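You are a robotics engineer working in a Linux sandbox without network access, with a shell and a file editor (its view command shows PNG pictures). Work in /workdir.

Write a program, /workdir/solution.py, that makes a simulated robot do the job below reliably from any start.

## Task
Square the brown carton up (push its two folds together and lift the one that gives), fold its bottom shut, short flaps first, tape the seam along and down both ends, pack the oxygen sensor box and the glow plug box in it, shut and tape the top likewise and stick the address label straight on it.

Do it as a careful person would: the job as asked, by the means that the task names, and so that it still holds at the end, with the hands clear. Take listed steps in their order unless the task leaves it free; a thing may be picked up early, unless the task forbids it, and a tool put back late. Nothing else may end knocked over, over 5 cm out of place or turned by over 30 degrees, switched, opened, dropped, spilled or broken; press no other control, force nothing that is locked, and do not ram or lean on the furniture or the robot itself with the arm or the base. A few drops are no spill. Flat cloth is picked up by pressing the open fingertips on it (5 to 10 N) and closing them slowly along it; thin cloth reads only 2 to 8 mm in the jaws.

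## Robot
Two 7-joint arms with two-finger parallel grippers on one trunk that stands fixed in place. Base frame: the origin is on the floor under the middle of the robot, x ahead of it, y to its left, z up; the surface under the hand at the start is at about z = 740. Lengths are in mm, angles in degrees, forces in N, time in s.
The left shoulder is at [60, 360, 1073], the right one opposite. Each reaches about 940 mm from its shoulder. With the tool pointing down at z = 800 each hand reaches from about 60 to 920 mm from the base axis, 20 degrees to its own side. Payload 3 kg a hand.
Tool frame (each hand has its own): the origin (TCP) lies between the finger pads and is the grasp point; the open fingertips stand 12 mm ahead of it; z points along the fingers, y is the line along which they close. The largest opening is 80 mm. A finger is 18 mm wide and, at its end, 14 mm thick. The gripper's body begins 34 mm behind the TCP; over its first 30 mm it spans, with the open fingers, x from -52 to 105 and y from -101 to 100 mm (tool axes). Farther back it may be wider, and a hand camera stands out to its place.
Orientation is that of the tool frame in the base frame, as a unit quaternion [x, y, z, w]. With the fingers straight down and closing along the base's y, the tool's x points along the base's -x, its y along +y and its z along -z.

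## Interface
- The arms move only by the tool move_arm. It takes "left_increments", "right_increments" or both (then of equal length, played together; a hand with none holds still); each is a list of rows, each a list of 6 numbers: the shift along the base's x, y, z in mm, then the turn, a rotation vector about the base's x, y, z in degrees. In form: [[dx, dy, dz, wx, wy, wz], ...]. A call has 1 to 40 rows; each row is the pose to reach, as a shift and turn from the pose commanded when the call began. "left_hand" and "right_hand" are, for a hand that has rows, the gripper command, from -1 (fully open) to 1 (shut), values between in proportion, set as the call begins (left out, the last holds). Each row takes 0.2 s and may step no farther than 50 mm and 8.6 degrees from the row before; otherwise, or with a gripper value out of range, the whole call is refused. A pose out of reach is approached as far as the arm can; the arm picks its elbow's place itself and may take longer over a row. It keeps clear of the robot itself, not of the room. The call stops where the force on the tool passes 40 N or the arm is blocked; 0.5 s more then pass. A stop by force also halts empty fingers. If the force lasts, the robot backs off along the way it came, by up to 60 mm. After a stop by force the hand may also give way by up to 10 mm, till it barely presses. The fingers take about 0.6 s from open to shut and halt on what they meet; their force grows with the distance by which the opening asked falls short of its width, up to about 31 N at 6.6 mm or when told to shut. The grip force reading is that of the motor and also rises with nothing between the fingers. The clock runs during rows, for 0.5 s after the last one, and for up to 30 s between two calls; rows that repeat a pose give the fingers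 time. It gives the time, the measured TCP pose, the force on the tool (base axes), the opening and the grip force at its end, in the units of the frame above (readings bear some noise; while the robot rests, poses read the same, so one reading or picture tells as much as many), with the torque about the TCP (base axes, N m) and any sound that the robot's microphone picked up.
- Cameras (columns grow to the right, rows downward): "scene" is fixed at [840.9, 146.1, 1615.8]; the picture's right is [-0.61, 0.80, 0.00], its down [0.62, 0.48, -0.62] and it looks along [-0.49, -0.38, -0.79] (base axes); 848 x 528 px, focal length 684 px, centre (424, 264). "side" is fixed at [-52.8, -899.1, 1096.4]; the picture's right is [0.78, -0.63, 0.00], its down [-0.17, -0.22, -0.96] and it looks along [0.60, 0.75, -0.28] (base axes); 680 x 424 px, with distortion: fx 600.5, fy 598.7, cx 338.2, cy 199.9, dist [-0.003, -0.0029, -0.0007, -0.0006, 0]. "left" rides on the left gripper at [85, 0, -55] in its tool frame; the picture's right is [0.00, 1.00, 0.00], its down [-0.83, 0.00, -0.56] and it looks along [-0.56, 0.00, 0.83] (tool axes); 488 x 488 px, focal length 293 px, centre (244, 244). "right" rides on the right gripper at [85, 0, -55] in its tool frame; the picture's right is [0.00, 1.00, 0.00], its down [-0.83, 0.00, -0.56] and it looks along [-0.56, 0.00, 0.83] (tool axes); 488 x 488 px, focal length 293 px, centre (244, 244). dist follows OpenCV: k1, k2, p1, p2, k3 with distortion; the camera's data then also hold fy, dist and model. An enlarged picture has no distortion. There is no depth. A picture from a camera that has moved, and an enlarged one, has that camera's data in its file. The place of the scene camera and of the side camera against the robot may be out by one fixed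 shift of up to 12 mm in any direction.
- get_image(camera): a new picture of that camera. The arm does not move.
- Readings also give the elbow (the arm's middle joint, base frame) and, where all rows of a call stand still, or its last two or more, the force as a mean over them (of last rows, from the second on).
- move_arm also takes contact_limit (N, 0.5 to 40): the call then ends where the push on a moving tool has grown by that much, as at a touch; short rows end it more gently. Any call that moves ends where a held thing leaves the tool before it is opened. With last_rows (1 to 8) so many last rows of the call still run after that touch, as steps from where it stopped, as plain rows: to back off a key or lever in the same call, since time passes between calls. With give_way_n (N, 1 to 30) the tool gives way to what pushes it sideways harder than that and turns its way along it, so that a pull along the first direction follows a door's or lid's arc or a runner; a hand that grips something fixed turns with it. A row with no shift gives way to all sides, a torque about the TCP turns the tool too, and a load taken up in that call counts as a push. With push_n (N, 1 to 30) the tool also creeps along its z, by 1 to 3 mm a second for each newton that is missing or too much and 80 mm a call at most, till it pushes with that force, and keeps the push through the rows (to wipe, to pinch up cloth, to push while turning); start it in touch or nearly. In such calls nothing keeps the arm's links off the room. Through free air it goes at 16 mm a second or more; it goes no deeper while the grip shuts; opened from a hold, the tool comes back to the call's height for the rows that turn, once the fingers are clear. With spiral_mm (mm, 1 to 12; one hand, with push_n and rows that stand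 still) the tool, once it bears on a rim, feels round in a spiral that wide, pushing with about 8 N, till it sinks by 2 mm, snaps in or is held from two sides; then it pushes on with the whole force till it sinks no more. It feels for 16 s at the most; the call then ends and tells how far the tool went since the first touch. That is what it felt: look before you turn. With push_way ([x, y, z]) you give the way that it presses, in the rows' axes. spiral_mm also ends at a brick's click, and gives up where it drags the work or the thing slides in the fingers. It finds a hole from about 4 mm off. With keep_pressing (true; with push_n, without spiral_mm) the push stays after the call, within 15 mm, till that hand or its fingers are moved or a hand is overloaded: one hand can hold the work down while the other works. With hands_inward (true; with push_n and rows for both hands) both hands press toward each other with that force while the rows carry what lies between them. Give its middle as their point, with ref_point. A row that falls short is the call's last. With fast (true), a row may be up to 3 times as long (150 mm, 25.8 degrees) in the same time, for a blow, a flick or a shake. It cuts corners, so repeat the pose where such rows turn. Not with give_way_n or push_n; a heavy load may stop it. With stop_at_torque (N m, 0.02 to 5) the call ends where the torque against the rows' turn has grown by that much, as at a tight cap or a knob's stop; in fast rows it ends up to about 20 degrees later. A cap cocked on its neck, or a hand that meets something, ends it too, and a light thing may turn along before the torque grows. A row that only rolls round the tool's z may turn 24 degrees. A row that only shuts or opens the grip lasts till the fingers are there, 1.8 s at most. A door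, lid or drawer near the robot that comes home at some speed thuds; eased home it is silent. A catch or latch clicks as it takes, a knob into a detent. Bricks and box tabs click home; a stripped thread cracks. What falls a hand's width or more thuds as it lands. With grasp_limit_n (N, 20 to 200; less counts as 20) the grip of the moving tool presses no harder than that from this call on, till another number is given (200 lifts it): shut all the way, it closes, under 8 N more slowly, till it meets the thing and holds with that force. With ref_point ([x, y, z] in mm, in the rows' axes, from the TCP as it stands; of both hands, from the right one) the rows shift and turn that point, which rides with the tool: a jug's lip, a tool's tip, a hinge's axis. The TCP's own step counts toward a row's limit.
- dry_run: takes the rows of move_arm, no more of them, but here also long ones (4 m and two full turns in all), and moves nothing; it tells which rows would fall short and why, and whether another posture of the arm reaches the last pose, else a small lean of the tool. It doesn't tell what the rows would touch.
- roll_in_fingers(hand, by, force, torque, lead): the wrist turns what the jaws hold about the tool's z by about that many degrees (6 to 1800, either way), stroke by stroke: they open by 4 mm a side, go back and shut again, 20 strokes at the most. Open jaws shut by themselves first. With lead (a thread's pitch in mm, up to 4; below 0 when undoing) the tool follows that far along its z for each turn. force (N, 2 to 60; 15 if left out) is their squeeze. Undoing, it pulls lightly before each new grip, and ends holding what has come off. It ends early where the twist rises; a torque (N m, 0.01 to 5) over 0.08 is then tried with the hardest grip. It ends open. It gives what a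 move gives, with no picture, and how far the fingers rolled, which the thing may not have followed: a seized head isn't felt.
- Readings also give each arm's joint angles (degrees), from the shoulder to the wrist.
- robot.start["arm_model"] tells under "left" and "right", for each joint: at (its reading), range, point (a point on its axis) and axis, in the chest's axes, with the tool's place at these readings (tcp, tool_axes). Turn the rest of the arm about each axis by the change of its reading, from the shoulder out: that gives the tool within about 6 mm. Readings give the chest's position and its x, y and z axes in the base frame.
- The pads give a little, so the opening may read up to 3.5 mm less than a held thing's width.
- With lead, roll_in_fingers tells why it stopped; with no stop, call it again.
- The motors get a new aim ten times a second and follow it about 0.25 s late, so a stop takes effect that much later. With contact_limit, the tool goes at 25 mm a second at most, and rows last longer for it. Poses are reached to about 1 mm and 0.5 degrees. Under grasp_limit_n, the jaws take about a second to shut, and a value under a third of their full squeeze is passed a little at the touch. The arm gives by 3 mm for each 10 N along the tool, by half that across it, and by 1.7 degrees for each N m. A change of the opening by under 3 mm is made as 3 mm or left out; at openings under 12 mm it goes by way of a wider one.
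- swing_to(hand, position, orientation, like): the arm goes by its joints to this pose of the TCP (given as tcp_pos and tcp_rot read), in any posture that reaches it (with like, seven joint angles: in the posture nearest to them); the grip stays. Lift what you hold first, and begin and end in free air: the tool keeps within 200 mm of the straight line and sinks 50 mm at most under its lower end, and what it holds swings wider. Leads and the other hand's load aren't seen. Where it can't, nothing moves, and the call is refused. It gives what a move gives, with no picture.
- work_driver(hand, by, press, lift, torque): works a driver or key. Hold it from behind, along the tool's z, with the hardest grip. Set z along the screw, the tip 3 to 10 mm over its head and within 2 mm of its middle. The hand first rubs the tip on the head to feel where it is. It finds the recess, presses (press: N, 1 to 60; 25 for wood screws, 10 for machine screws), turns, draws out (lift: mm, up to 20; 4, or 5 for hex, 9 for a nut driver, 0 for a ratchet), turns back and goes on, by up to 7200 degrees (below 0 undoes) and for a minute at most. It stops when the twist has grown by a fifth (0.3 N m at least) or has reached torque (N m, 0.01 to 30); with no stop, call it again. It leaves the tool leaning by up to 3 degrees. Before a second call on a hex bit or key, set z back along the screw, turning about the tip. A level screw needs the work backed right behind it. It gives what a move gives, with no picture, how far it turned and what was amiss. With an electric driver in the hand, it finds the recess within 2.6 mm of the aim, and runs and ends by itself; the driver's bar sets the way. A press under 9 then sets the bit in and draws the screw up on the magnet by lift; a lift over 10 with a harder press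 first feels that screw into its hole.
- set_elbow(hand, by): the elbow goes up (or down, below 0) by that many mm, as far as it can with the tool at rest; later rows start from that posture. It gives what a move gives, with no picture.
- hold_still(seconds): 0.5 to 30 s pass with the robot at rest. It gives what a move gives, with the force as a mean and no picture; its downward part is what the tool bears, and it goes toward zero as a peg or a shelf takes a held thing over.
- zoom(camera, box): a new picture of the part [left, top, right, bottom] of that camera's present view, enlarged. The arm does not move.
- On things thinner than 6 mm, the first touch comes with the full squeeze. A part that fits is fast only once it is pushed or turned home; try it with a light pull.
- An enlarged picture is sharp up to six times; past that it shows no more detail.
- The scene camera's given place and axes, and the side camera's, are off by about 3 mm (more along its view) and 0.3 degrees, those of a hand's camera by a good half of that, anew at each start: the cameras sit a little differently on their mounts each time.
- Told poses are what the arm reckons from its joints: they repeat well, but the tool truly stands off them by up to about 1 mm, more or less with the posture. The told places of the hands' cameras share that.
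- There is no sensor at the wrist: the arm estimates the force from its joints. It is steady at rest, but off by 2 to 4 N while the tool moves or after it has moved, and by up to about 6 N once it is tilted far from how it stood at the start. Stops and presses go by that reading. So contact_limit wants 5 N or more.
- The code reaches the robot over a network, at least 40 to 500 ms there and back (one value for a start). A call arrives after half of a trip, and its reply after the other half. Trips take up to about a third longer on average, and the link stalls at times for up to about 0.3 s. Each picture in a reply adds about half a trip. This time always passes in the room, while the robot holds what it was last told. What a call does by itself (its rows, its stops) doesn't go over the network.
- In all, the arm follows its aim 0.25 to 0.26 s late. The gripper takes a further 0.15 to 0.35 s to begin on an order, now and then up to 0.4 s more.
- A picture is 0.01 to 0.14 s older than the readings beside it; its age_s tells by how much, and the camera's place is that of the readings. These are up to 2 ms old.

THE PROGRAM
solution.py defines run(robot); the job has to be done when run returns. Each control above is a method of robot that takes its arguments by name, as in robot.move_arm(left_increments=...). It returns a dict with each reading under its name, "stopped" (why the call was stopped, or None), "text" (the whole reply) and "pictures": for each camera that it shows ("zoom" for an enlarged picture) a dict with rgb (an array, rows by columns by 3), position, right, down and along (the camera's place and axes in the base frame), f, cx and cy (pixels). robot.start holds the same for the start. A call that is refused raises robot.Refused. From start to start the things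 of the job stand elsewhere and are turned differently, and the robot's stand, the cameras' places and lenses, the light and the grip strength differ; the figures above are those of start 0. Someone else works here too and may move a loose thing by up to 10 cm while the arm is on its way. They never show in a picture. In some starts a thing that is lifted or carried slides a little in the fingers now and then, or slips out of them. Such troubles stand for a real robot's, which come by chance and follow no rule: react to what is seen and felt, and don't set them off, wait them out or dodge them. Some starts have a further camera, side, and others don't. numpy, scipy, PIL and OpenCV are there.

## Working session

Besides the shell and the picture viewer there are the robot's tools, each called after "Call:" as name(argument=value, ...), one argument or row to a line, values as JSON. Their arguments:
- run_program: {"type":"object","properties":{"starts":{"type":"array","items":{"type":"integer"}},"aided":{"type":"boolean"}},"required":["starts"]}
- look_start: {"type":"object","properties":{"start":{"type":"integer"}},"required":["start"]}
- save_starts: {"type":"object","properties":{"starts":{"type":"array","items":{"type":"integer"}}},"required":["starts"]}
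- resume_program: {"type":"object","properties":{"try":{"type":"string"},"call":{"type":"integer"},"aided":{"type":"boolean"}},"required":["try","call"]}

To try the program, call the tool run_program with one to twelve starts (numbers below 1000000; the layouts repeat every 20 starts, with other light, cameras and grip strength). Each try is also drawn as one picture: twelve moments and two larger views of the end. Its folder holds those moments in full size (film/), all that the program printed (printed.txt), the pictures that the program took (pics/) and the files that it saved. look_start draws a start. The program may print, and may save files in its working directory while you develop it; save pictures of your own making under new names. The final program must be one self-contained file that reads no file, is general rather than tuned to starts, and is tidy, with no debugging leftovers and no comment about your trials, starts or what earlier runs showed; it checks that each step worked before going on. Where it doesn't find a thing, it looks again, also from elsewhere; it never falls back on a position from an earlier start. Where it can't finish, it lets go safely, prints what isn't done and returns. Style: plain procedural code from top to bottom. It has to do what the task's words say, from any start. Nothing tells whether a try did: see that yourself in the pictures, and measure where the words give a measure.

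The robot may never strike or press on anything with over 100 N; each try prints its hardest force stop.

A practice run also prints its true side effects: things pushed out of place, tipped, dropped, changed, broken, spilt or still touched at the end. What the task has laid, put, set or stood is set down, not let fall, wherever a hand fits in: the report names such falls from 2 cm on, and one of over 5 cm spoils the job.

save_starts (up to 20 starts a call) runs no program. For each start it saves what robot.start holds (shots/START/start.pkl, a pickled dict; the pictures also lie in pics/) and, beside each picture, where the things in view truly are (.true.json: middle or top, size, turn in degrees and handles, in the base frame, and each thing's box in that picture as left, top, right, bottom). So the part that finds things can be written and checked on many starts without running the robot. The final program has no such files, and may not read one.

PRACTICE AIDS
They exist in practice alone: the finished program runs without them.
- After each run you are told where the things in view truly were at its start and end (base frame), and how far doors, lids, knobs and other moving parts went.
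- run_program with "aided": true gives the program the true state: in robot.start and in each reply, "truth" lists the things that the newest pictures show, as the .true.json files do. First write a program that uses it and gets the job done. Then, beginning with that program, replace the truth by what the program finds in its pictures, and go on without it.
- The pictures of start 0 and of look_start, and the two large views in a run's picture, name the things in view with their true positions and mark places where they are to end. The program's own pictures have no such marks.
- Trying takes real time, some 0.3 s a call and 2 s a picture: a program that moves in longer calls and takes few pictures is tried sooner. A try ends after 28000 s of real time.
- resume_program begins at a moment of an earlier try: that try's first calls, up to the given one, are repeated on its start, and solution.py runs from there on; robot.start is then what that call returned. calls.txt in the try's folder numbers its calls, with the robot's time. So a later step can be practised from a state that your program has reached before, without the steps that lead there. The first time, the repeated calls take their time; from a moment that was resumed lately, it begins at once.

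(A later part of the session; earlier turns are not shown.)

```bash
cd /workdir && cat src/3_strokes.py
```

```text
# ------------------------------------------------------------------ the carton and the strokes that work it
# The carton's frame lies in the middle of its walls, x along the seam and z toward the end that is worked on.
BOARD = 3.5
LENGTH, WIDTH, FLAP = 240.0, 170.0, 86.0
HALF = np.array([LENGTH / 2 + BOARD, WIDTH / 2 + BOARD, 52.3])     # outside, when shut
SHORT_HINGE = np.array([(LENGTH + BOARD) / 2, 0, 46.0])
LONG_HINGE = np.array([0, (WIDTH + BOARD) / 2, 50.0])
RIM = 137.0                                                       # the height of open flaps
OPEN = np.array([HALF[0], HALF[1], RIM])
TIP, PAD = 12.0, 14.0                                             # a finger's reach past the TCP and its thickness

# The tape gun's frame lies in the middle of its outline, x toward the nose and z along the roll's axle.
ROLLER, ROLLER_RADIUS = np.array([141.5, -50.5, 0]), 12.0
ROLL, ROLL_RADIUS = np.array([36.0, 9.0, 0]), 53.5
GUN_RESTS = {'plate down': shift(Z * 29), 'plate up': shift(Z * 28) @ turn(X, 180),
             'on its roll': shift(Z * 50) @ turn(Y, -21) @ turn(X, -90), 'on its back': shift(Z * 45) @ turn(Y, 7) @ turn(X, 90)}
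GUN = np.array([(x, -16.5, 0, 16) for x in range(-140, -20, 25)] + [(105, -35, -10, 24), (141.5, -50.5, 14, 13), (141.5, -50.5, -14, 13)]
               + [(36 + 26 * cos(a), 9 + 26 * sin(a), 0, 33) for a in range(0, 360, 60)], float)
GUN_GRIP = shift((-39, -16.5, 2)) @ turn(Y, -17) @ tool((0, 0, 0), -Z, -X)      # the hand leans toward the end of the handle
GUN_LOAD = np.column_stack([apply(np.linalg.inv(GUN_GRIP), GUN[:, :3]), GUN[:, 3]])

# A box's frame lies under its middle, x along it.
BOX_GRIP = tool((-22, 0, 31), -Z, X)
BOX_LOAD = np.array([(x, 0, 11, 30) for x in (-22, 7, 37, 66)], float)

LABEL_LENGTH, LABEL_WIDTH, FEEDER_HEIGHT = 114.0, 76.0, 75.0
LABEL_OFFSET = -26.0                                              # from the middle of the feeder to that of the label
LABEL_PLACE = np.array([0, -41, HALF[2]])                         # on one long flap
LABEL_LOAD = np.array([(x, 0, z, 24) for x in (-18, 18) for z in (30, 65, 95)], float)


def corners(low, high):
    return np.array(list(itertools.product(*zip(low, high))), float)


def paired(rows):
    """Paths for both hands from rows of (left, right) poses."""
    return dict(zip(HANDS, map(list, zip(*rows))))


def pressing(middle, spot, camera):
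    """The fingertips of both hands come down on a face, on either side of its middle."""
    return {h: [tool(middle + np.multiply(spot, SIDE[h]) + Z * (up + TIP), -Z, camera * SIDE[h]) for up in (170, 50, 9, 5)] for h in HANDS}


def flat_press():
    """A lying carton's frame is under the wall that stays down, x toward the left fold."""
    return pressing((-WIDTH / 2, 0, 2 * BOARD), (115, 0, 0), X)


def shut_press(height):
    return pressing(Z * (height + HALF[2]), (80, 66, 0), Y)


def drift(angle):
    """How far the carton is pushed to the right as it opens, which keeps its left wall off the left hand."""
    return np.interp(angle, [15, 55, 90], [0, 30, 100])


def fold_poses(angle, squeeze):
    """Fingers at the two folds of a carton opened by an angle.

    The left wall rises against the back of the left hand; at last the right hand leans over till its back lies on the top."""
    fold = LENGTH / 2 - drift(angle)
    left = turn(Y, np.interp(angle, [60, 100], [0, 18])) @ tool((0, 0, TIP), -Z, X)
    left = raised(left, 2 - apply(left, np.array([[9, 0, TIP]]))[0, 2])
    back = apply(left, np.array([(-9, 0, TIP), (-52, 0, -46), (-52, 0, -81)]))
    wall = (np.maximum(back[:, 2] - BOARD, 0) * -cos(angle) + BOARD) / sin(angle)
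    reach = max(BOARD * sin(angle) - back[0, 0], *(wall - back[:, 0])[1:])
    lean = np.interp(angle, [25, 70, 100], [0, 30, 48])
    out, down = np.array([-cos(lean), 0, sin(lean)]), np.array([-sin(lean), 0, -cos(lean)])
    corner = np.array([fold - LENGTH - WIDTH * cos(angle), 0, BOARD + WIDTH * sin(angle)])
    skin = BOARD * max(sin(angle - lean), sin(lean)) - squeeze
    return shift(X * (fold + reach - squeeze)) @ left, tool(corner + down * (7.4 - TIP) + out * (skin + 9), down, out)


def squaring(angle=2, squeeze=10.0):
    """Down beside the folds, squeeze, and lift the right fold until the walls stand."""
    angles = [angle] + [a for a in (5, 8, 14, *range(20, 101, 10)) if a > angle + 2]
    rows = [[raised(T, z) for T in fold_poses(angle, -7)] for z in (200, 70, 0)]
    return paired(rows + [fold_poses(a, np.interp(a, [8, 20, 40], [squeeze, 3, 0.7])) for a in angles])


def overbending():
    """Board springs back, so the walls are pushed on well past square and eased back."""
    there = [fold_poses(a, 0.7)[1] for a in (100, 109, 118, 127, 135)]
    back = [shift(X * (drift(a) - drift(90))) @ fold_poses(a, -2.5)[1] for a in (130, 120, 110, 100, 90, 80)]
    return {'right': there + back + [shift(way) @ back[-1] for way in ((-30, 0, 50), (-50, 0, 150))]}


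def trimming(angle):
    """Fingertips on the top of the lying carton draw it over the wall below."""
    top = WIDTH + 2 * BOARD + TIP
    return {'right': [tool((x, 0, top + up), -Z, -X) for x, up in ((-40, 120), (-40, 25), (-40, -1.5), (WIDTH * cos(angle) - 40, -1.5),
                                                                   (WIDTH * cos(angle) - 40, 25), (-40, 120))]}


def tips_on_walls(axis, spot, camera, clear):
    """Flat fingertips on two opposite walls, or that far clear of them."""
    return [tool(spot + axis * side * (HALF @ axis + TIP + clear), -axis * side, camera) for side in (1, -1)]


def carried(start, end, lift, outline, count=6):
    """Frames from start to end that keep the lowest corner of the outline just over the table."""
    frames = [blend(start, end, part) for part in np.linspace(0, 1, count)]
    floor = apply(start, outline)[:, 2].min()
    return [raised(T, floor + lift - apply(T, outline)[:, 2].min()) for T in frames] + [end]


def rolling(start, end, axis, spot, camera, outline):
    """Squeeze two walls between the fingertips, roll the carton from start to end in the air and let go."""
    def hold(frame, clear, up=0):
        return [raised(frame @ T, up) for T in tips_on_walls(axis, spot, camera, clear)]
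    rows = [hold(start, 35, 200), hold(start, 20), hold(start, 4), hold(start, -3.5)]
    rows += [hold(frame, -3.5) for frame in carried(start, end, 12, outline)]
    return paired(rows + [hold(end, 8), hold(end, 15, 70), hold(end, 40, 220)])


def standing_up(start, end):
    """From lying on a long wall to standing bottom up."""
    lying = start @ shift(Z * HALF[1]) @ turn(X, -90)
    return rolling(lying, end @ shift(Z * RIM), X, np.array([0, -55, 10]), Z - Y, corners(-OPEN, OPEN))


def on_end(frame):
    return frame @ shift(Z * HALF[0]) @ turn(Y, 90)


def turning_on_end(start, end):
    """From standing bottom up to standing on a short wall, the open top toward the robot."""
    return rolling(start @ shift(Z * RIM), on_end(end), Y, np.array([-45, 0, 0]), Z - X, corners(-OPEN, HALF))


def carrying(start, end, flap, offset, spread, skew=0.0, bent=(0, 0)):
    """Pinch the two long flaps, carry the carton from start to end, squaring it on the way, and bend the flaps outward."""
    def hold(frame, up=0, bend=0, askew=0.0, out=(0, 0)):
        poses = []
        for s, side in ((1, flap), (-1, -flap)):
            hinge = LONG_HINGE * (1, side, 1) + (s * offset + side * LONG_HINGE[1] * sin(askew), out[int(side < 0)] * side, up)
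            poses.append(frame @ shift(hinge) @ turn(X, -side * bend) @ tool(Z * (FLAP - 13), -Z, X * s * offset))
        return poses
    rows = [hold(start, up, 0, skew, -(FLAP - 13) * sin(np.array(bent))) for up in (120, 45, 0)]
    rows += [hold(frame, 10) for frame in (start, blend(start, end, 0.5), end)] + [hold(end)]
    rows += [hold(end, 0, bend) for bend in (16, 32, 12)] if spread else []
    return paired(rows + [hold(end, 120, 12 * spread)])


def pinching(spread=False):
    return carrying(np.eye(4), np.eye(4), 1, 80, spread)


def flap_point(hinge, outward, angle, radius):
    """A point on the outer face of a flap that is folded in by an angle."""
    return hinge + (Z * cos(angle) - outward * sin(angle)) * radius + (outward * cos(angle) + Z * sin(angle)) * BOARD / 2


def short_flap_folding(camera):
    """One finger of each open hand takes a short flap far past flat, so that it springs back to flat."""
    def poses(angle, radius, up=0):
        reach = 40 + (PAD if angle <= 90 else 0)
        return [tool(flap_point(SHORT_HINGE * (s, 1, 1), X * s, angle, radius) + (reach * s, -33 * camera, TIP + up), -Z, Y * camera)
                for s in (1, -1)]
    rows = [poses(-14, 62, 140), poses(-14, 62, 45)] + [poses(a, 62) for a in (-14, 0, 15, 30, 45, 60, 75, 90)]
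    rows += [poses(a, r) for a, r in ((105, 46), (120, 42), (135, 39), (150, 38), (177, 38), (140, 40), (115, 40), (91, 40))]
    return paired(rows + [poses(91, 40, 40), poses(91, 40, 200)])


def long_flap_folding():
    def poses(angle, up=0):
        lean = np.interp(angle, [0, 90], [8, 25])
        both = []
        for s in (1, -1):
            T = tool((0, 0, 0), -Z * cos(lean) - Y * s * sin(lean), Y * s)
            face = Y * s * cos(angle) + Z * sin(angle)
            edges = apply(T, np.array([(-9, 0, TIP), (9, 0, TIP)]))
            point = flap_point(LONG_HINGE * (1, s, 1), Y * s, angle, 56) + (25 * s, 0, up)
            both.append(shift(point - edges[0] + face * max(0, (edges[0] - edges[1]) @ face)) @ T)
        return both
    rows = [poses(-32, 140), poses(-32, 55)] + [poses(a) for a in (-32, -15, 0, 15, 30, 45, 60, 75, 95, 70, 50, 30)]
    return paired(rows + [poses(10, 130)])


def gun_at(x, height, lean):
    """The hand that holds the gun with its roller over the seam at x, the handle leaning the way it goes, toward -x."""
    return shift((x, 0, HALF[2] + height)) @ tool((0, 0, 0), -Y, X * sin(lean) - Z * cos(lean)) @ shift(-ROLLER) @ GUN_GRIP


def holding(x, height, y=0.0, camera=180.0):
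    """The fingertips on both long flaps."""
    return tool((x, y, HALF[2] + TIP + height), -Z, (cos(camera), sin(camera), 0))


def taping():
    """The legs of laying the tape up one end, along the seam and down the other, as (left hand's keys, gun's keys).

    The left hand holds the carton ahead of the gun, makes way for it and then holds behind it.
    The gun yields in the fingers, so its way lies well inside the walls."""
    return {'start': ([(-90, 110)], [(160, 70, 0)]),
            'astride': ([(-90, 25)], []),
            'hold': ([(-90, -6)], []),
            'to wall': ([], [(148, -47, 0)]),
            'up': ([], [(125, -47, 0), (125, -3, 0), (127, 9, 0), (119, 17, 0), (117, 17, 0)]),
            'on top': ([], [(117, 9.5, 0)]),
            'first part': ([], [(35, 9.5, -10)]),
            'make way': ([(-90, 45), (-90, 90, 220, 110)], []),
            'second part': ([], [(-55, 9.5, 25)]),
            'come back': ([(70, 90, 220, 40), (70, 20, 50, 40)], []),
            'hold again': ([(70, -6, 50, 40)], []),
            'down': ([], [(-122, 8.5, 30), (-132, 12, 44), (-140, 5, 58), (-139, -5, 58), (-127, -9, 58), (-127, -42, 58)]),
            'cut': ([], [(-131, -42, 41)]),
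            'leave': ([(70, 30, 50, 40), (70, 110, 70, 40)], [(-165, -30, 41), (-165, 70, 30)])}


def taping_paths():
    rows = [[None, None]]
    for holds, guns in taping().values():
        for hold, gun in itertools.zip_longest(holds, guns):
            rows.append([holding(*hold) if hold else rows[-1][0], gun_at(*gun) if gun else rows[-1][1]])
    return dict(reversed(paired(rows[1:]).items()))


def righting():
    """The left hand pinches the upper flap of the carton that stands on a short wall, and tips it onto its bottom."""
    start, end = on_end(np.eye(4)), shift((50, 0, HALF[2])) @ turn(Y, 180)
    grip = tool((-SHORT_HINGE[0], 30, -128), Z * cos(25) - Y * sin(25), Y)
    off = [grip @ shift((0, 0, -back)) for back in (40, 70)]
    tipping = [T @ grip for T in carried(start, end, 0, corners(-OPEN, HALF), 10)[:-1]]
    return {'left': [raised(start @ off[1], 170), start @ off[1], start @ off[0]] + tipping + [end @ off[0], raised(end @ off[1], 70)]}


def picking(grip, hand):
    return {hand: [raised(grip, z) for z in (230, 70, 0)]}


def on_handle_end(x, y, z, lean):
    return shift((x, y, z)) @ turn(Y, lean) @ tool((0, 0, 0), -Z, -X)


def hanging(y=16.5):
    """Lifted by the end of its handle in a light grip, the gun swivels between the pads until it hangs."""
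    return {'right': [on_handle_end(x, y, z, -17) for x, z in ((-135, 260), (-135, 100), (-135, 28), (-115, 130), (-55, 230), (20, 330))]}


def laying():
    """The hanging gun is swung past the plumb line, stood on its nose and laid down on its other side."""
    arc = [on_handle_end(-145 + 280 * cos(a), 16.5, 29 + 280 * sin(a), min(45, a)) for a in (55, 40, 25, 12, 3, 0)]
    rows = [on_handle_end(-20, 16.5, 330, lean) for lean in (-17, 45)] + arc + [raised(arc[-1], 200)]
    return {'right': [turn(Z, 180) @ T for T in rows]}


def packing(floor, camera=1):
    """A box goes in across the seam, into the middle, where the short flaps miss it. The hand only just fits between the long walls."""
    return picking(shift((0, -7 * camera, floor - HALF[2])) @ turn(Z, 90 * camera) @ BOX_GRIP, 'left')


def pitched(point, pitch):
    return tool(point, X * cos(pitch) - Z * sin(pitch), Y)


def peeling():
    """Scoop up the end of the label that sticks out of the feeder, and draw it off."""
    end = np.array([LABEL_OFFSET - LABEL_LENGTH / 2, 0, FEEDER_HEIGHT])
    points = (-50, 0, 180), (-40, 0, 70), (-30, 0, 0), (2, 0, 0), (8, 0, 12), (9, 0, 22), (3, 0, 45), (-25, 0, 110), (-50, 0, 180)
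    return {'right': [pitched(end + p, 47) for p in points]}


def labelling():
    """The free end goes down first, then the middle; the left hand holds the carton while the fingers peel off."""
    def back(pitch):
        return Z * sin(pitch) - X * cos(pitch)
    far = LABEL_PLACE + X * LABEL_LENGTH / 2
    rows = [pitched(far + back(rest) * 76 + back(pitch) * 33 + Z * up, pitch) for pitch, rest, up in
            ((47, 57, 120), (47, 57, 25), (47, 57, 15), (47, 50, -1), (50, 35, -1), (55, 20, -1), (62, 0, 1))]
    rows += [shift(way) @ rows[-1] for way in ((-12, 0, -6), (-50, 0, -6), (-60, 0, 130))]
    steady = [tool((95, 62, HALF[2] + TIP + up), -Z, Y) for up in [150, 20] + [-2] * 7 + [150]]
    return {'right': rows, 'left': steady}


def smoothing():
    """The fingertips press the label down, from the end that was laid first."""
    ways = [(44, 90)] + [(x, up) for x in (44, 22, 0, -22, -44) for up in (8, -3, 8)] + [(-44, 130)]
    return {'right': [tool(LABEL_PLACE + (x, 0, TIP + up), -Z, -X) for x, up in ways]}
```

```bash
cd /workdir && cat src/4_vision.py
```

```text
# ------------------------------------------------------------------ seeing
# A shape is a list of convex pieces, each given by its corners. A thing is found by moving its shape
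# until the outline covers the pixels of its colour.
BOXES = {'oxygen sensor box': ((130.0, 50.0, 40.0), 'blue'), 'glow plug box': ((110.0, 45.0, 35.0), 'orange')}
FEEDER_HALF = np.array([59.0, 60.0, FEEDER_HEIGHT / 2])
LEAFLET_HALF = np.array([96.5, 210.0, 132.5])
FINE = 2                              # masks are finer than pictures by this much


def project(view, points):
    d = points - view['position']
    depth = np.maximum(d @ view['along'], 20)
    return np.stack([view['cx'] + view['f'] * (d @ view['right']) / depth, view['cy'] + view['f'] * (d @ view['down']) / depth], -1)


def sight(view, pixels):
    return view['along'] + ((pixels[..., :1] - view['cx']) * view['right'] + (pixels[..., 1:] - view['cy']) * view['down']) / view['f']


def on_plane(view, pixels, z):
    rays = sight(view, pixels)
    return view['position'] + rays * (z - view['position'][2]) / np.minimum(rays[..., 2:], -0.05)


def outline(view, shape, pose):
    mask = np.zeros(view['seen'].shape, np.uint8)
    for piece in shape:
        pixels = (project(view, apply(pose, piece)) * FINE - 0.5) * 16
        cv2.fillConvexPoly(mask, cv2.convexHull(pixels.clip(-2e5, 2e5).round().astype(np.int32)), 1, cv2.LINE_8, 4)
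    return mask


def unhidden(view, pixels):
    """Where a hand's picture shows neither its own open fingers nor the other arm."""
    column, row = pixels[..., 0] - view['cx'], pixels[..., 1] - view['cy']
    middles, radii = arm_now(other(view['hand']))
    middles = middles - view['position']
    rays = sight(view, pixels[4::8, 4::8])
    ahead = np.maximum(rays @ middles.T / np.linalg.norm(rays, axis=2, keepdims=True), 0)
    hidden = ((middles ** 2).sum(axis=1) - ahead ** 2 < (radii + 10) ** 2).any(axis=2)
    return ((row < 64) | (np.abs(column) < 92) & (row < 215)) & (cv2.resize(hidden.astype(np.uint8), row.shape) == 0)


def balanced(view, rgb):
    """The picture's colours as shares of the bare table's, which evens out colour cast and shade."""
    x, y = view['ground'][..., 0], view['ground'][..., 1]
    near, depth = (world['edge'][0] + 20, 420) if world.get('edge') else (450, 170)
    over = view['seen'] & (x > near) & (x < near + depth) & (y > -750) & (y < 250)
    tint = np.log(rgb / rgb[..., 1:2])
    if (view['hand'], 'cast') not in bot:
        sample = tint[over]
        blue = sample[:, 2] - sample[:, 0]
        bot[view['hand'], 'cast'] = np.median(sample[np.abs(blue - np.percentile(blue, 70)) < 0.05], axis=0)
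    cast = bot[view['hand'], 'cast']
    bare = over & (np.abs(tint - cast).max(axis=2) < 0.07)
    green = rgb[..., 1]
    shade = usual = np.percentile(green[bare], 60) if bare.sum() > 2000 else 170.0
    for _ in range(3):
        weight = (bare & (green > 0.72 * shade) & (green < 1.15 * shade)).astype(np.float32)
        shade = (cv2.blur(weight * green, (241, 241)) + 0.01 * usual) / (cv2.blur(weight, (241, 241)) + 0.01)
    return (rgb / np.exp(cast) / shade[..., None]).astype(np.float32)


def photo(hand):
    """A picture of a hand's camera, with masks of its colours."""
    view = dict(call('get_image', camera=hand)['pictures'][hand], hand=hand)
    rgb = cv2.resize(cv2.GaussianBlur(view['rgb'].astype(np.float32), (0, 0), 0.7), None, fx=FINE, fy=FINE) + 1
    pixels = (np.dstack(np.mgrid[:len(rgb), :len(rgb)][::-1]) + 0.5) / FINE
    view.update(seen=unhidden(view, pixels), ground=on_plane(view, pixels, TABLE))
    hue, strength, light = cv2.split(cv2.cvtColor(balanced(view, rgb), cv2.COLOR_RGB2HSV))
    hue = (hue + 180) % 360 - 180
    view.update(hue=hue, strength=strength, light=light, colours={
        'table': (strength < 0.12) & (light > 0.68),
        'brown': (hue > 24) & (hue < 50) & (strength > 0.22) & (light > 0.12),
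        'orange': (hue > 7) & (hue < 26.5) & (strength > 0.18) & (light > 0.7),
        'red': (hue > -15) & (hue < 9) & (strength > 0.33) & (light > 0.25),
        'blue': (hue > -155) & (hue < -105) & (strength > 0.14) & (light > 0.4),
        'dark': (strength < 0.3) & (light < 0.7),
        'cream': (hue > 10) & (hue < 70) & (strength > 0.045) & (strength < 0.22) & (light > 0.8)})
    return view


def votes(view, table=-1.0, rest=0.0, **colours):
    """How much each pixel speaks for a thing: so much for each colour named, for the bare table and for the rest."""
    weight = np.where(view['colours']['table'], table, rest)
    for colour, value in colours.items():
        weight[view['colours'][colour]] = value
    return cv2.GaussianBlur((weight * view['seen']).astype(np.float32), (0, 0), 1.5)


def fit(views, weights, shape_of, guesses, steps=(), inverted=()):
    """The best (x, y, azimuth, further figures of the shape) near the guesses, and the share of its outline that agrees.

    Inverted are pieces of the shape that must not have its colour."""
    def total(masks):
        return sum(cv2.mean(w, m)[0] * cv2.countNonZero(m) for w, m in zip(weights, masks))

    def cover(figures):
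        pose, shape = place(*figures[:3]), shape_of(*figures[3:])
        masks = [outline(view, shape, pose) for view in views]
        return total(masks) - (2 * total([outline(view, inverted, pose) for view in views]) if inverted else 0), masks

    def climb(figures, scale):
        simplex = np.vstack([figures, figures + np.diag([16, 16, 8, *steps]) * scale])
        result = minimize(lambda f: -cover(f)[0], figures, method='Nelder-Mead',
                          options=dict(initial_simplex=simplex, xatol=abs(scale), fatol=np.inf, maxfev=100 * len(figures)))
        return result.fun, result.x
    starts = sorted(np.array(guesses, float), key=lambda g: -cover(g)[0])[:3]
    figures = min((climb(g, 2) for g in starts), key=lambda c: c[0])[1]
    for scale in (-1, 0.4, -0.15):
        figures = climb(figures, scale)[1]
    score, masks = cover(figures)
    area = sum(np.count_nonzero(m[v['seen']]) for v, m in zip(views, masks))
    spill = [w[(cv2.dilate(m, np.ones((25, 25))) > cv2.dilate(m, np.ones((7, 7)))) & v['seen']] for v, w, m in zip(views, weights, masks)]
    return figures, score / max(area, 1500) - max(0, np.mean(np.r_[np.concatenate(spill), -1] > 0.5) - 0.1)


def figures_of(frame):
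    return (*frame[:2, 3], azimuth(frame))


def turned_like(figures, last):
    """The frame of a thing that looks the same after half a turn, the way round that is nearer to the last."""
    return place(*figures[:2], (figures[2] - azimuth(last) + 90) % 180 - 90 + azimuth(last))


def share(view, colour, shape, pose):
    """How much of a shape's outline has a colour."""
    mask = (outline(view, shape, pose) > 0) & view['seen']
    return np.count_nonzero(view['colours'][colour][mask]) / max(np.count_nonzero(mask), 200)


def over_table(points):
    depth = points[..., 0] - world['edge'][0] - world['edge'][1] * points[..., 1]
    return (depth > 0) & (depth < 650) & (points[..., 1] > -950) & (points[..., 1] < 450)


def blobs(view, colour, z, least):
    """The place at a height, and the hull in the picture, of each patch of a colour on the table that covers so many mm2."""
    mask = cv2.morphologyEx((view['colours'][colour] & view['seen']).astype(np.uint8), cv2.MORPH_CLOSE, np.ones((9, 9)))
    for contour in cv2.findContours(mask, cv2.RETR_EXTERNAL, cv2.CHAIN_APPROX_NONE)[0]:
        point = on_plane(view, contour[:, 0].mean(axis=0) / FINE, TABLE + z)
        area = cv2.contourArea(contour) * ((point - view['position']) @ view['along'] / view['f'] / FINE) ** 2
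        if area > least and over_table(point):
            yield point, cv2.convexHull(contour)


def patches(views, colour, z, least):
    return [point for view in views for point, hull in blobs(view, colour, z, least)]


def block(pose, low, high):
    return pose @ shift((np.array(low) + high) / 2), (np.array(high) - low) / 2


def lying_shape(angle):
    folds = [(LENGTH / 2 - a - b * cos(angle), BOARD + b * sin(angle)) for a in (0, LENGTH) for b in (0, WIDTH)]
    return [np.array([(x + BOARD * sin(angle) * dx, y, z + dz) for x, z in folds for y in (-RIM, RIM) for dx in (-1, 1) for dz in (-BOARD, BOARD)])]


def standing_shape(height, angles, skew=0.0):
    """The carton with the middle of its walls at a height; the upper flaps (+x, -x, +y, -y) are folded in by the angles."""
    shape = [corners(-HALF, HALF * (1, 1, -1))] if height < RIM else []
    for outward, hinge, angle in zip((X, -X, Y, -Y), (SHORT_HINGE, SHORT_HINGE, LONG_HINGE, LONG_HINGE), angles):
        across = np.cross(Z, outward)
        ends = np.outer([-1, 1], across * (HALF @ np.abs(across)))
        top = outward * (HALF @ np.abs(outward)) + Z * hinge[2]
        tip = top + (Z * cos(angle) - outward * sin(angle)) * FLAP
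        shape += [np.vstack([ends + top, ends + top * (1, 1, 0) - Z * height]), np.vstack([ends * 0.97 + top, ends * 0.97 + tip])]
    return [piece @ np.array([X, (sin(skew), cos(skew), 0), Z]) + Z * height for piece in shape]


def on_end_shape():
    return [apply(on_end(np.eye(4)), corners(-OPEN, HALF))]


def gun_shape(rest):
    """Handle and roll; the steel plate, when it lies on top, hides most of the roll."""
    ring = np.array([(cos(a), sin(a), 0) for a in range(0, 360, 15)]) * ROLL_RADIUS + ROLL
    pieces = corners((-153.5, -27, -15), (-24, -6, 15)), np.vstack([ring + Z * 24, ring - Z * 24])
    if rest == 'plate up':
        pieces = corners((-153.5, -27, -15), (-43, -6, 15)), ring[ring[:, 1] > 22] - Z * 24
    return [apply(GUN_RESTS[rest], piece) for piece in pieces]


def find_gun(views):
    """The tape gun's frame on the table; notes which way it rests."""
    weights = [votes(v, brown=0.3, orange=0.3, red=1) for v in views]
    spots, fits = patches(views, 'red', 45, 700), []
    for rest in GUN_RESTS if spots else ():
        shape = gun_shape(rest)
        guesses = [(*(p - turn(Z, a)[:3, :3] @ piece.mean(axis=0))[:2], a) for p in spots for a in range(0, 360, 15) for piece in shape]
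        guesses += [figures_of(world['tape gun'])] if 'tape gun' in world else []
        figures, quality = fit(views, weights, lambda: shape, guesses)
        pose = place(*figures)
        agreement = sum(w[outline(v, shape, pose) > 0].sum() for v, w in zip(views, weights))
        fits += [(agreement, rest, pose)] if quality > 0.45 else []
    if not fits:
        return None
    _, world['gun rest'], pose = max(fits, key=lambda f: f[0])
    parts = ((-154, -27, -29), (-18, -6, 16)), ((-18, -45, -29), (90, 63, 29)), ((90, -63, -29), (154, -10, 29))
    world['blocks']['tape gun'] = [block(pose @ GUN_RESTS[world['gun rest']], *part) for part in parts]
    return pose


def find_box(views, name):
    size, colour = BOXES[name]
    low, high = np.multiply(size, (-0.5, -0.5, 0)), np.multiply(size, (0.5, 0.5, 1))
    guesses = [(p[0], p[1], a) for p in patches(views, colour, size[2], 400) for a in range(0, 180, 20)]
    if not guesses:
        return None
    for view in views:
        hulls = [hull for point, hull in blobs(view, colour, size[2], 300)]
        view['colours']['box'] = sum(cv2.fillConvexPoly(np.zeros(view['seen'].shape, np.uint8), hull, 1) for hull in hulls) > np.zeros_like(view['seen'])
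    weights = [votes(v, rest=-0.5, box=1, red=-1) for v in views]
    figures, quality = fit(views, weights, lambda: [corners(low, high)], guesses)
    if quality < 0.5:
        return None
    world['blocks'][name] = [block(place(*figures), low, high)]
    return turned_like(figures, world.get(name, np.eye(4)))


def label_shape():
    return [corners((-LABEL_LENGTH / 2, -LABEL_WIDTH / 2, 0), (LABEL_LENGTH / 2, LABEL_WIDTH / 2, 0))]


def find_feeder(views):
    """The dark feeder round its pale label, with x pointing away from the end where the label sticks out."""
    low, high = FEEDER_HALF * (-1, -1, 0), FEEDER_HALF * (1, 1, 2)
    label = label_shape()[0] + (LABEL_OFFSET, 0, FEEDER_HEIGHT)
    guesses = [(p[0] + x, p[1] + y, a) for p in patches(views, 'dark', 45, 4000)
               for x, y, a in itertools.product((-25, 0, 25), (-25, 0, 25), range(0, 360, 30))]
    guesses += [figures_of(world['feeder'])] if 'feeder' in world else []
    if not guesses:
        return None
    weights = [votes(v, rest=-1, dark=1) for v in views]
    figures, quality = fit(views, weights, lambda: [corners(low, high), label], guesses, inverted=[label])
    if quality < 0.5:
        return None
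    pose = place(*figures)
    world['blocks']['feeder'] = [block(pose, low, high), block(pose, label.min(axis=0) - Z * 5, label.max(axis=0))]
    return pose


def find_leaflet(views):
    """The leaflet leans away from the robot."""
    x, y, z = LEAFLET_HALF
    shape = [np.array([(-x, -y, 0), (-x, y, 0), (x, -y, 2 * z), (x, y, 2 * z)])]
    weights = [votes(v, rest=-0.3, brown=0, cream=1) for v in views]
    figures, quality = fit(views, weights, lambda: shape, list(itertools.product(range(650, 1101, 75), range(-600, 101, 100), [0])))
    if quality < 0.25:
        return None
    pose = place(*figures)
    lean = pose @ shift(Z * z) @ turn(Y, np.degrees(np.arctan2(x, z)))
    world['blocks']['leaflet'] = [block(lean, (0, -y, -np.hypot(x, z)), (40, y, np.hypot(x, z)))]
    return pose


def find_edge(views):
    """The near edge of the table as (x at y = 0, slope): the line with light beyond it and dark before it."""
    points = np.concatenate([v['ground'][v['seen']][::7] for v in views])
    light = np.concatenate([((v['light'] > 0.62) | v['colours']['brown'])[v['seen']][::7] for v in views])
    near = (points[:, 1] > -650) & (points[:, 1] < 200)
    lines = []
    for slope in np.linspace(-0.3, 0.3, 25):
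        x = points[near, 0] - slope * points[near, 1]
        bright, count = (np.convolve(np.histogram(x, np.arange(100, 650, 4), weights=w)[0], np.ones(8), 'valid') for w in (light[near] * 1.0, None))
        share = (bright + 5) / (count + 10)
        step = share[8:] - share[:-8]
        lines.append((step.max(), 132 + 4 * step.argmax(), slope))
    contrast, x, slope = max(lines)
    return (x, slope) if contrast > 0.35 else None


def camera_pose(target, side, slant, distance):
    """The tool pose whose camera looks down at the target from one side, with the fingers out of the way."""
    out = np.array([cos(side), sin(side), 0])
    T = tool((0, 0, 0), -Z * cos(slant - 19) - out * sin(slant - 19), out)
    return shift(target + (Z * cos(slant) + out * sin(slant)) * distance - T[:3, :3] @ (85, 0, -55)) @ T


def free_hands():
    return [h for h in HANDS if not bot[h, 'busy']]


def look(target, distance, again=0, slants=(20, 30)):
    """Pictures of a place by the free hands; each look again comes from other sides."""
    hands = free_hands()
    sides = {'left': (60, 100, 140, 180), 'right': (-20, -60, -100, -140)}
    options = list(itertools.product(*[[(side + 20 * again, slant + 5 * again) for side in sides[h] for slant in slants] for h in hands]))
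    def lay_out(option):
        return {h: [camera_pose(np.array(target), *way, distance + 40 * again)] for h, way in zip(hands, option)}
    take_up(np.eye(4), lay_out(easiest(options, lay_out, ignore=())), ignore=())
    if min(reading(h, 'opening') for h in hands) < 75:
        jaws(hands, 80)
    return [photo(h) for h in hands]


FINDERS = {'tape gun': find_gun, 'feeder': find_feeder, 'leaflet': find_leaflet,
           **{name: lambda views, name=name: find_box(views, name) for name in BOXES}}


def survey(*names):
    """Look over the whole table for its edge and for these things; gives the pictures."""
    missing = list(names)
    for again in range(3):
        views = []
        for x, back in ((400, 16), (540, 8)):
            fingers = -Z * cos(back) - X * sin(back)
            take_up(np.eye(4), {h: [tool((x - 40 * again, -220 + (240 + 60 * again) * SIDE[h], 1220), fingers, -X)] for h in free_hands()})
            views += [photo(h) for h in free_hands()]
        world['edge'] = world.get('edge') or find_edge(views)
        for name in list(missing) if world['edge'] else ():
            pose = FINDERS[name](views)
            if pose is not None:
                world[name] = pose
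                missing.remove(name)
        if not missing:
            return views
    raise Trouble('could not find: ' + ', '.join(missing))


def fit_carton(views, shape_of, guesses, steps):
    weights = []
    for view in views:
        mask = ((view['colours']['brown'] | view['colours']['orange']) & view['seen']).astype(np.uint8)
        if world['packed']:
            cv2.drawContours(mask, cv2.findContours(mask, cv2.RETR_EXTERNAL, cv2.CHAIN_APPROX_SIMPLE)[0], -1, 1, -1)
        view['colours']['carton'] = mask > 0
        weights.append(votes(view, rest=-0.5, carton=1))
        for name in ('tape gun', 'feeder', *BOXES):
            for T, half in world['blocks'].get(name, ()):
                weights[-1][outline(view, [corners(-half, half)], T) > 0] *= 0.3
    return fit(views, weights, shape_of, guesses, steps)


# The ways the carton can stand: its shape, guesses at the shape's figures and first steps for them.
FLAP_GUESSES = [(0, 0, -5, -5, 0), (90, 90, -10, -10, 0), (90, 90, 50, 50, 0), (90, 90, 90, 90, 0)]
STANCES = {'lying': (lying_shape, [(2,), (30,), (60,), (90,)], [8]),
           'bottom up': (lambda *f: standing_shape(RIM, f[:4], f[4]), FLAP_GUESSES, [12, 12, 12, 12, 6]),
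           'on end': (on_end_shape, [()], []),
           'upright': (lambda *f: standing_shape(HALF[2], f[:4], f[4]), FLAP_GUESSES, [12, 12, 12, 12, 6]),
           'shut': (lambda: standing_shape(HALF[2], [90] * 4), [()], [])}


def find_carton(*stances):
    """Look for the carton where it should be, then all about; notes which way it stands and gives its frame on the table."""
    misses = 0
    for _ in range(5):
        last, (middle, half) = world['carton'], world['blocks']['carton'][0]
        slants = (20, 30) if half[2] < 20 else (42, 50) if stances == ('lying',) else (30, 42)
        views = look(middle[:3, 3], min(3 * np.linalg.norm(half), 600), misses % 3, slants) if misses != 2 else survey()
        places = [figures_of(last)]
        places += [(*p[:2], azimuth(last) + a) for p in patches(views, 'brown', half[2], 15000) for a in (-60, -30, 0, 30, 60, 90)]
        fits = []
        for stance in stances:
            shape_of, guesses, steps = STANCES[stance]
            fits.append((*fit_carton(views, shape_of, [(*p, *g) for p in places for g in guesses], steps), stance))
        found, quality, stance = max(fits, key=lambda f: f[1])
        if quality < 0.78:
            misses += 1
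            continue
        note_carton(turned_like(found, last), stance, *found[3:])
        if np.linalg.norm(world['blocks']['carton'][0][0][:3, 3] - middle[:3, 3]) < 70:
            return world['carton']
    raise Trouble('the carton does not look as it should')


def note_carton(frame, stance, *figures):
    points = np.vstack(STANCES[stance][0](*figures))
    world.update(carton=frame, stance=stance, figures=figures)
    world['blocks']['carton'] = [block(frame, points.min(axis=0), points.max(axis=0))]
```

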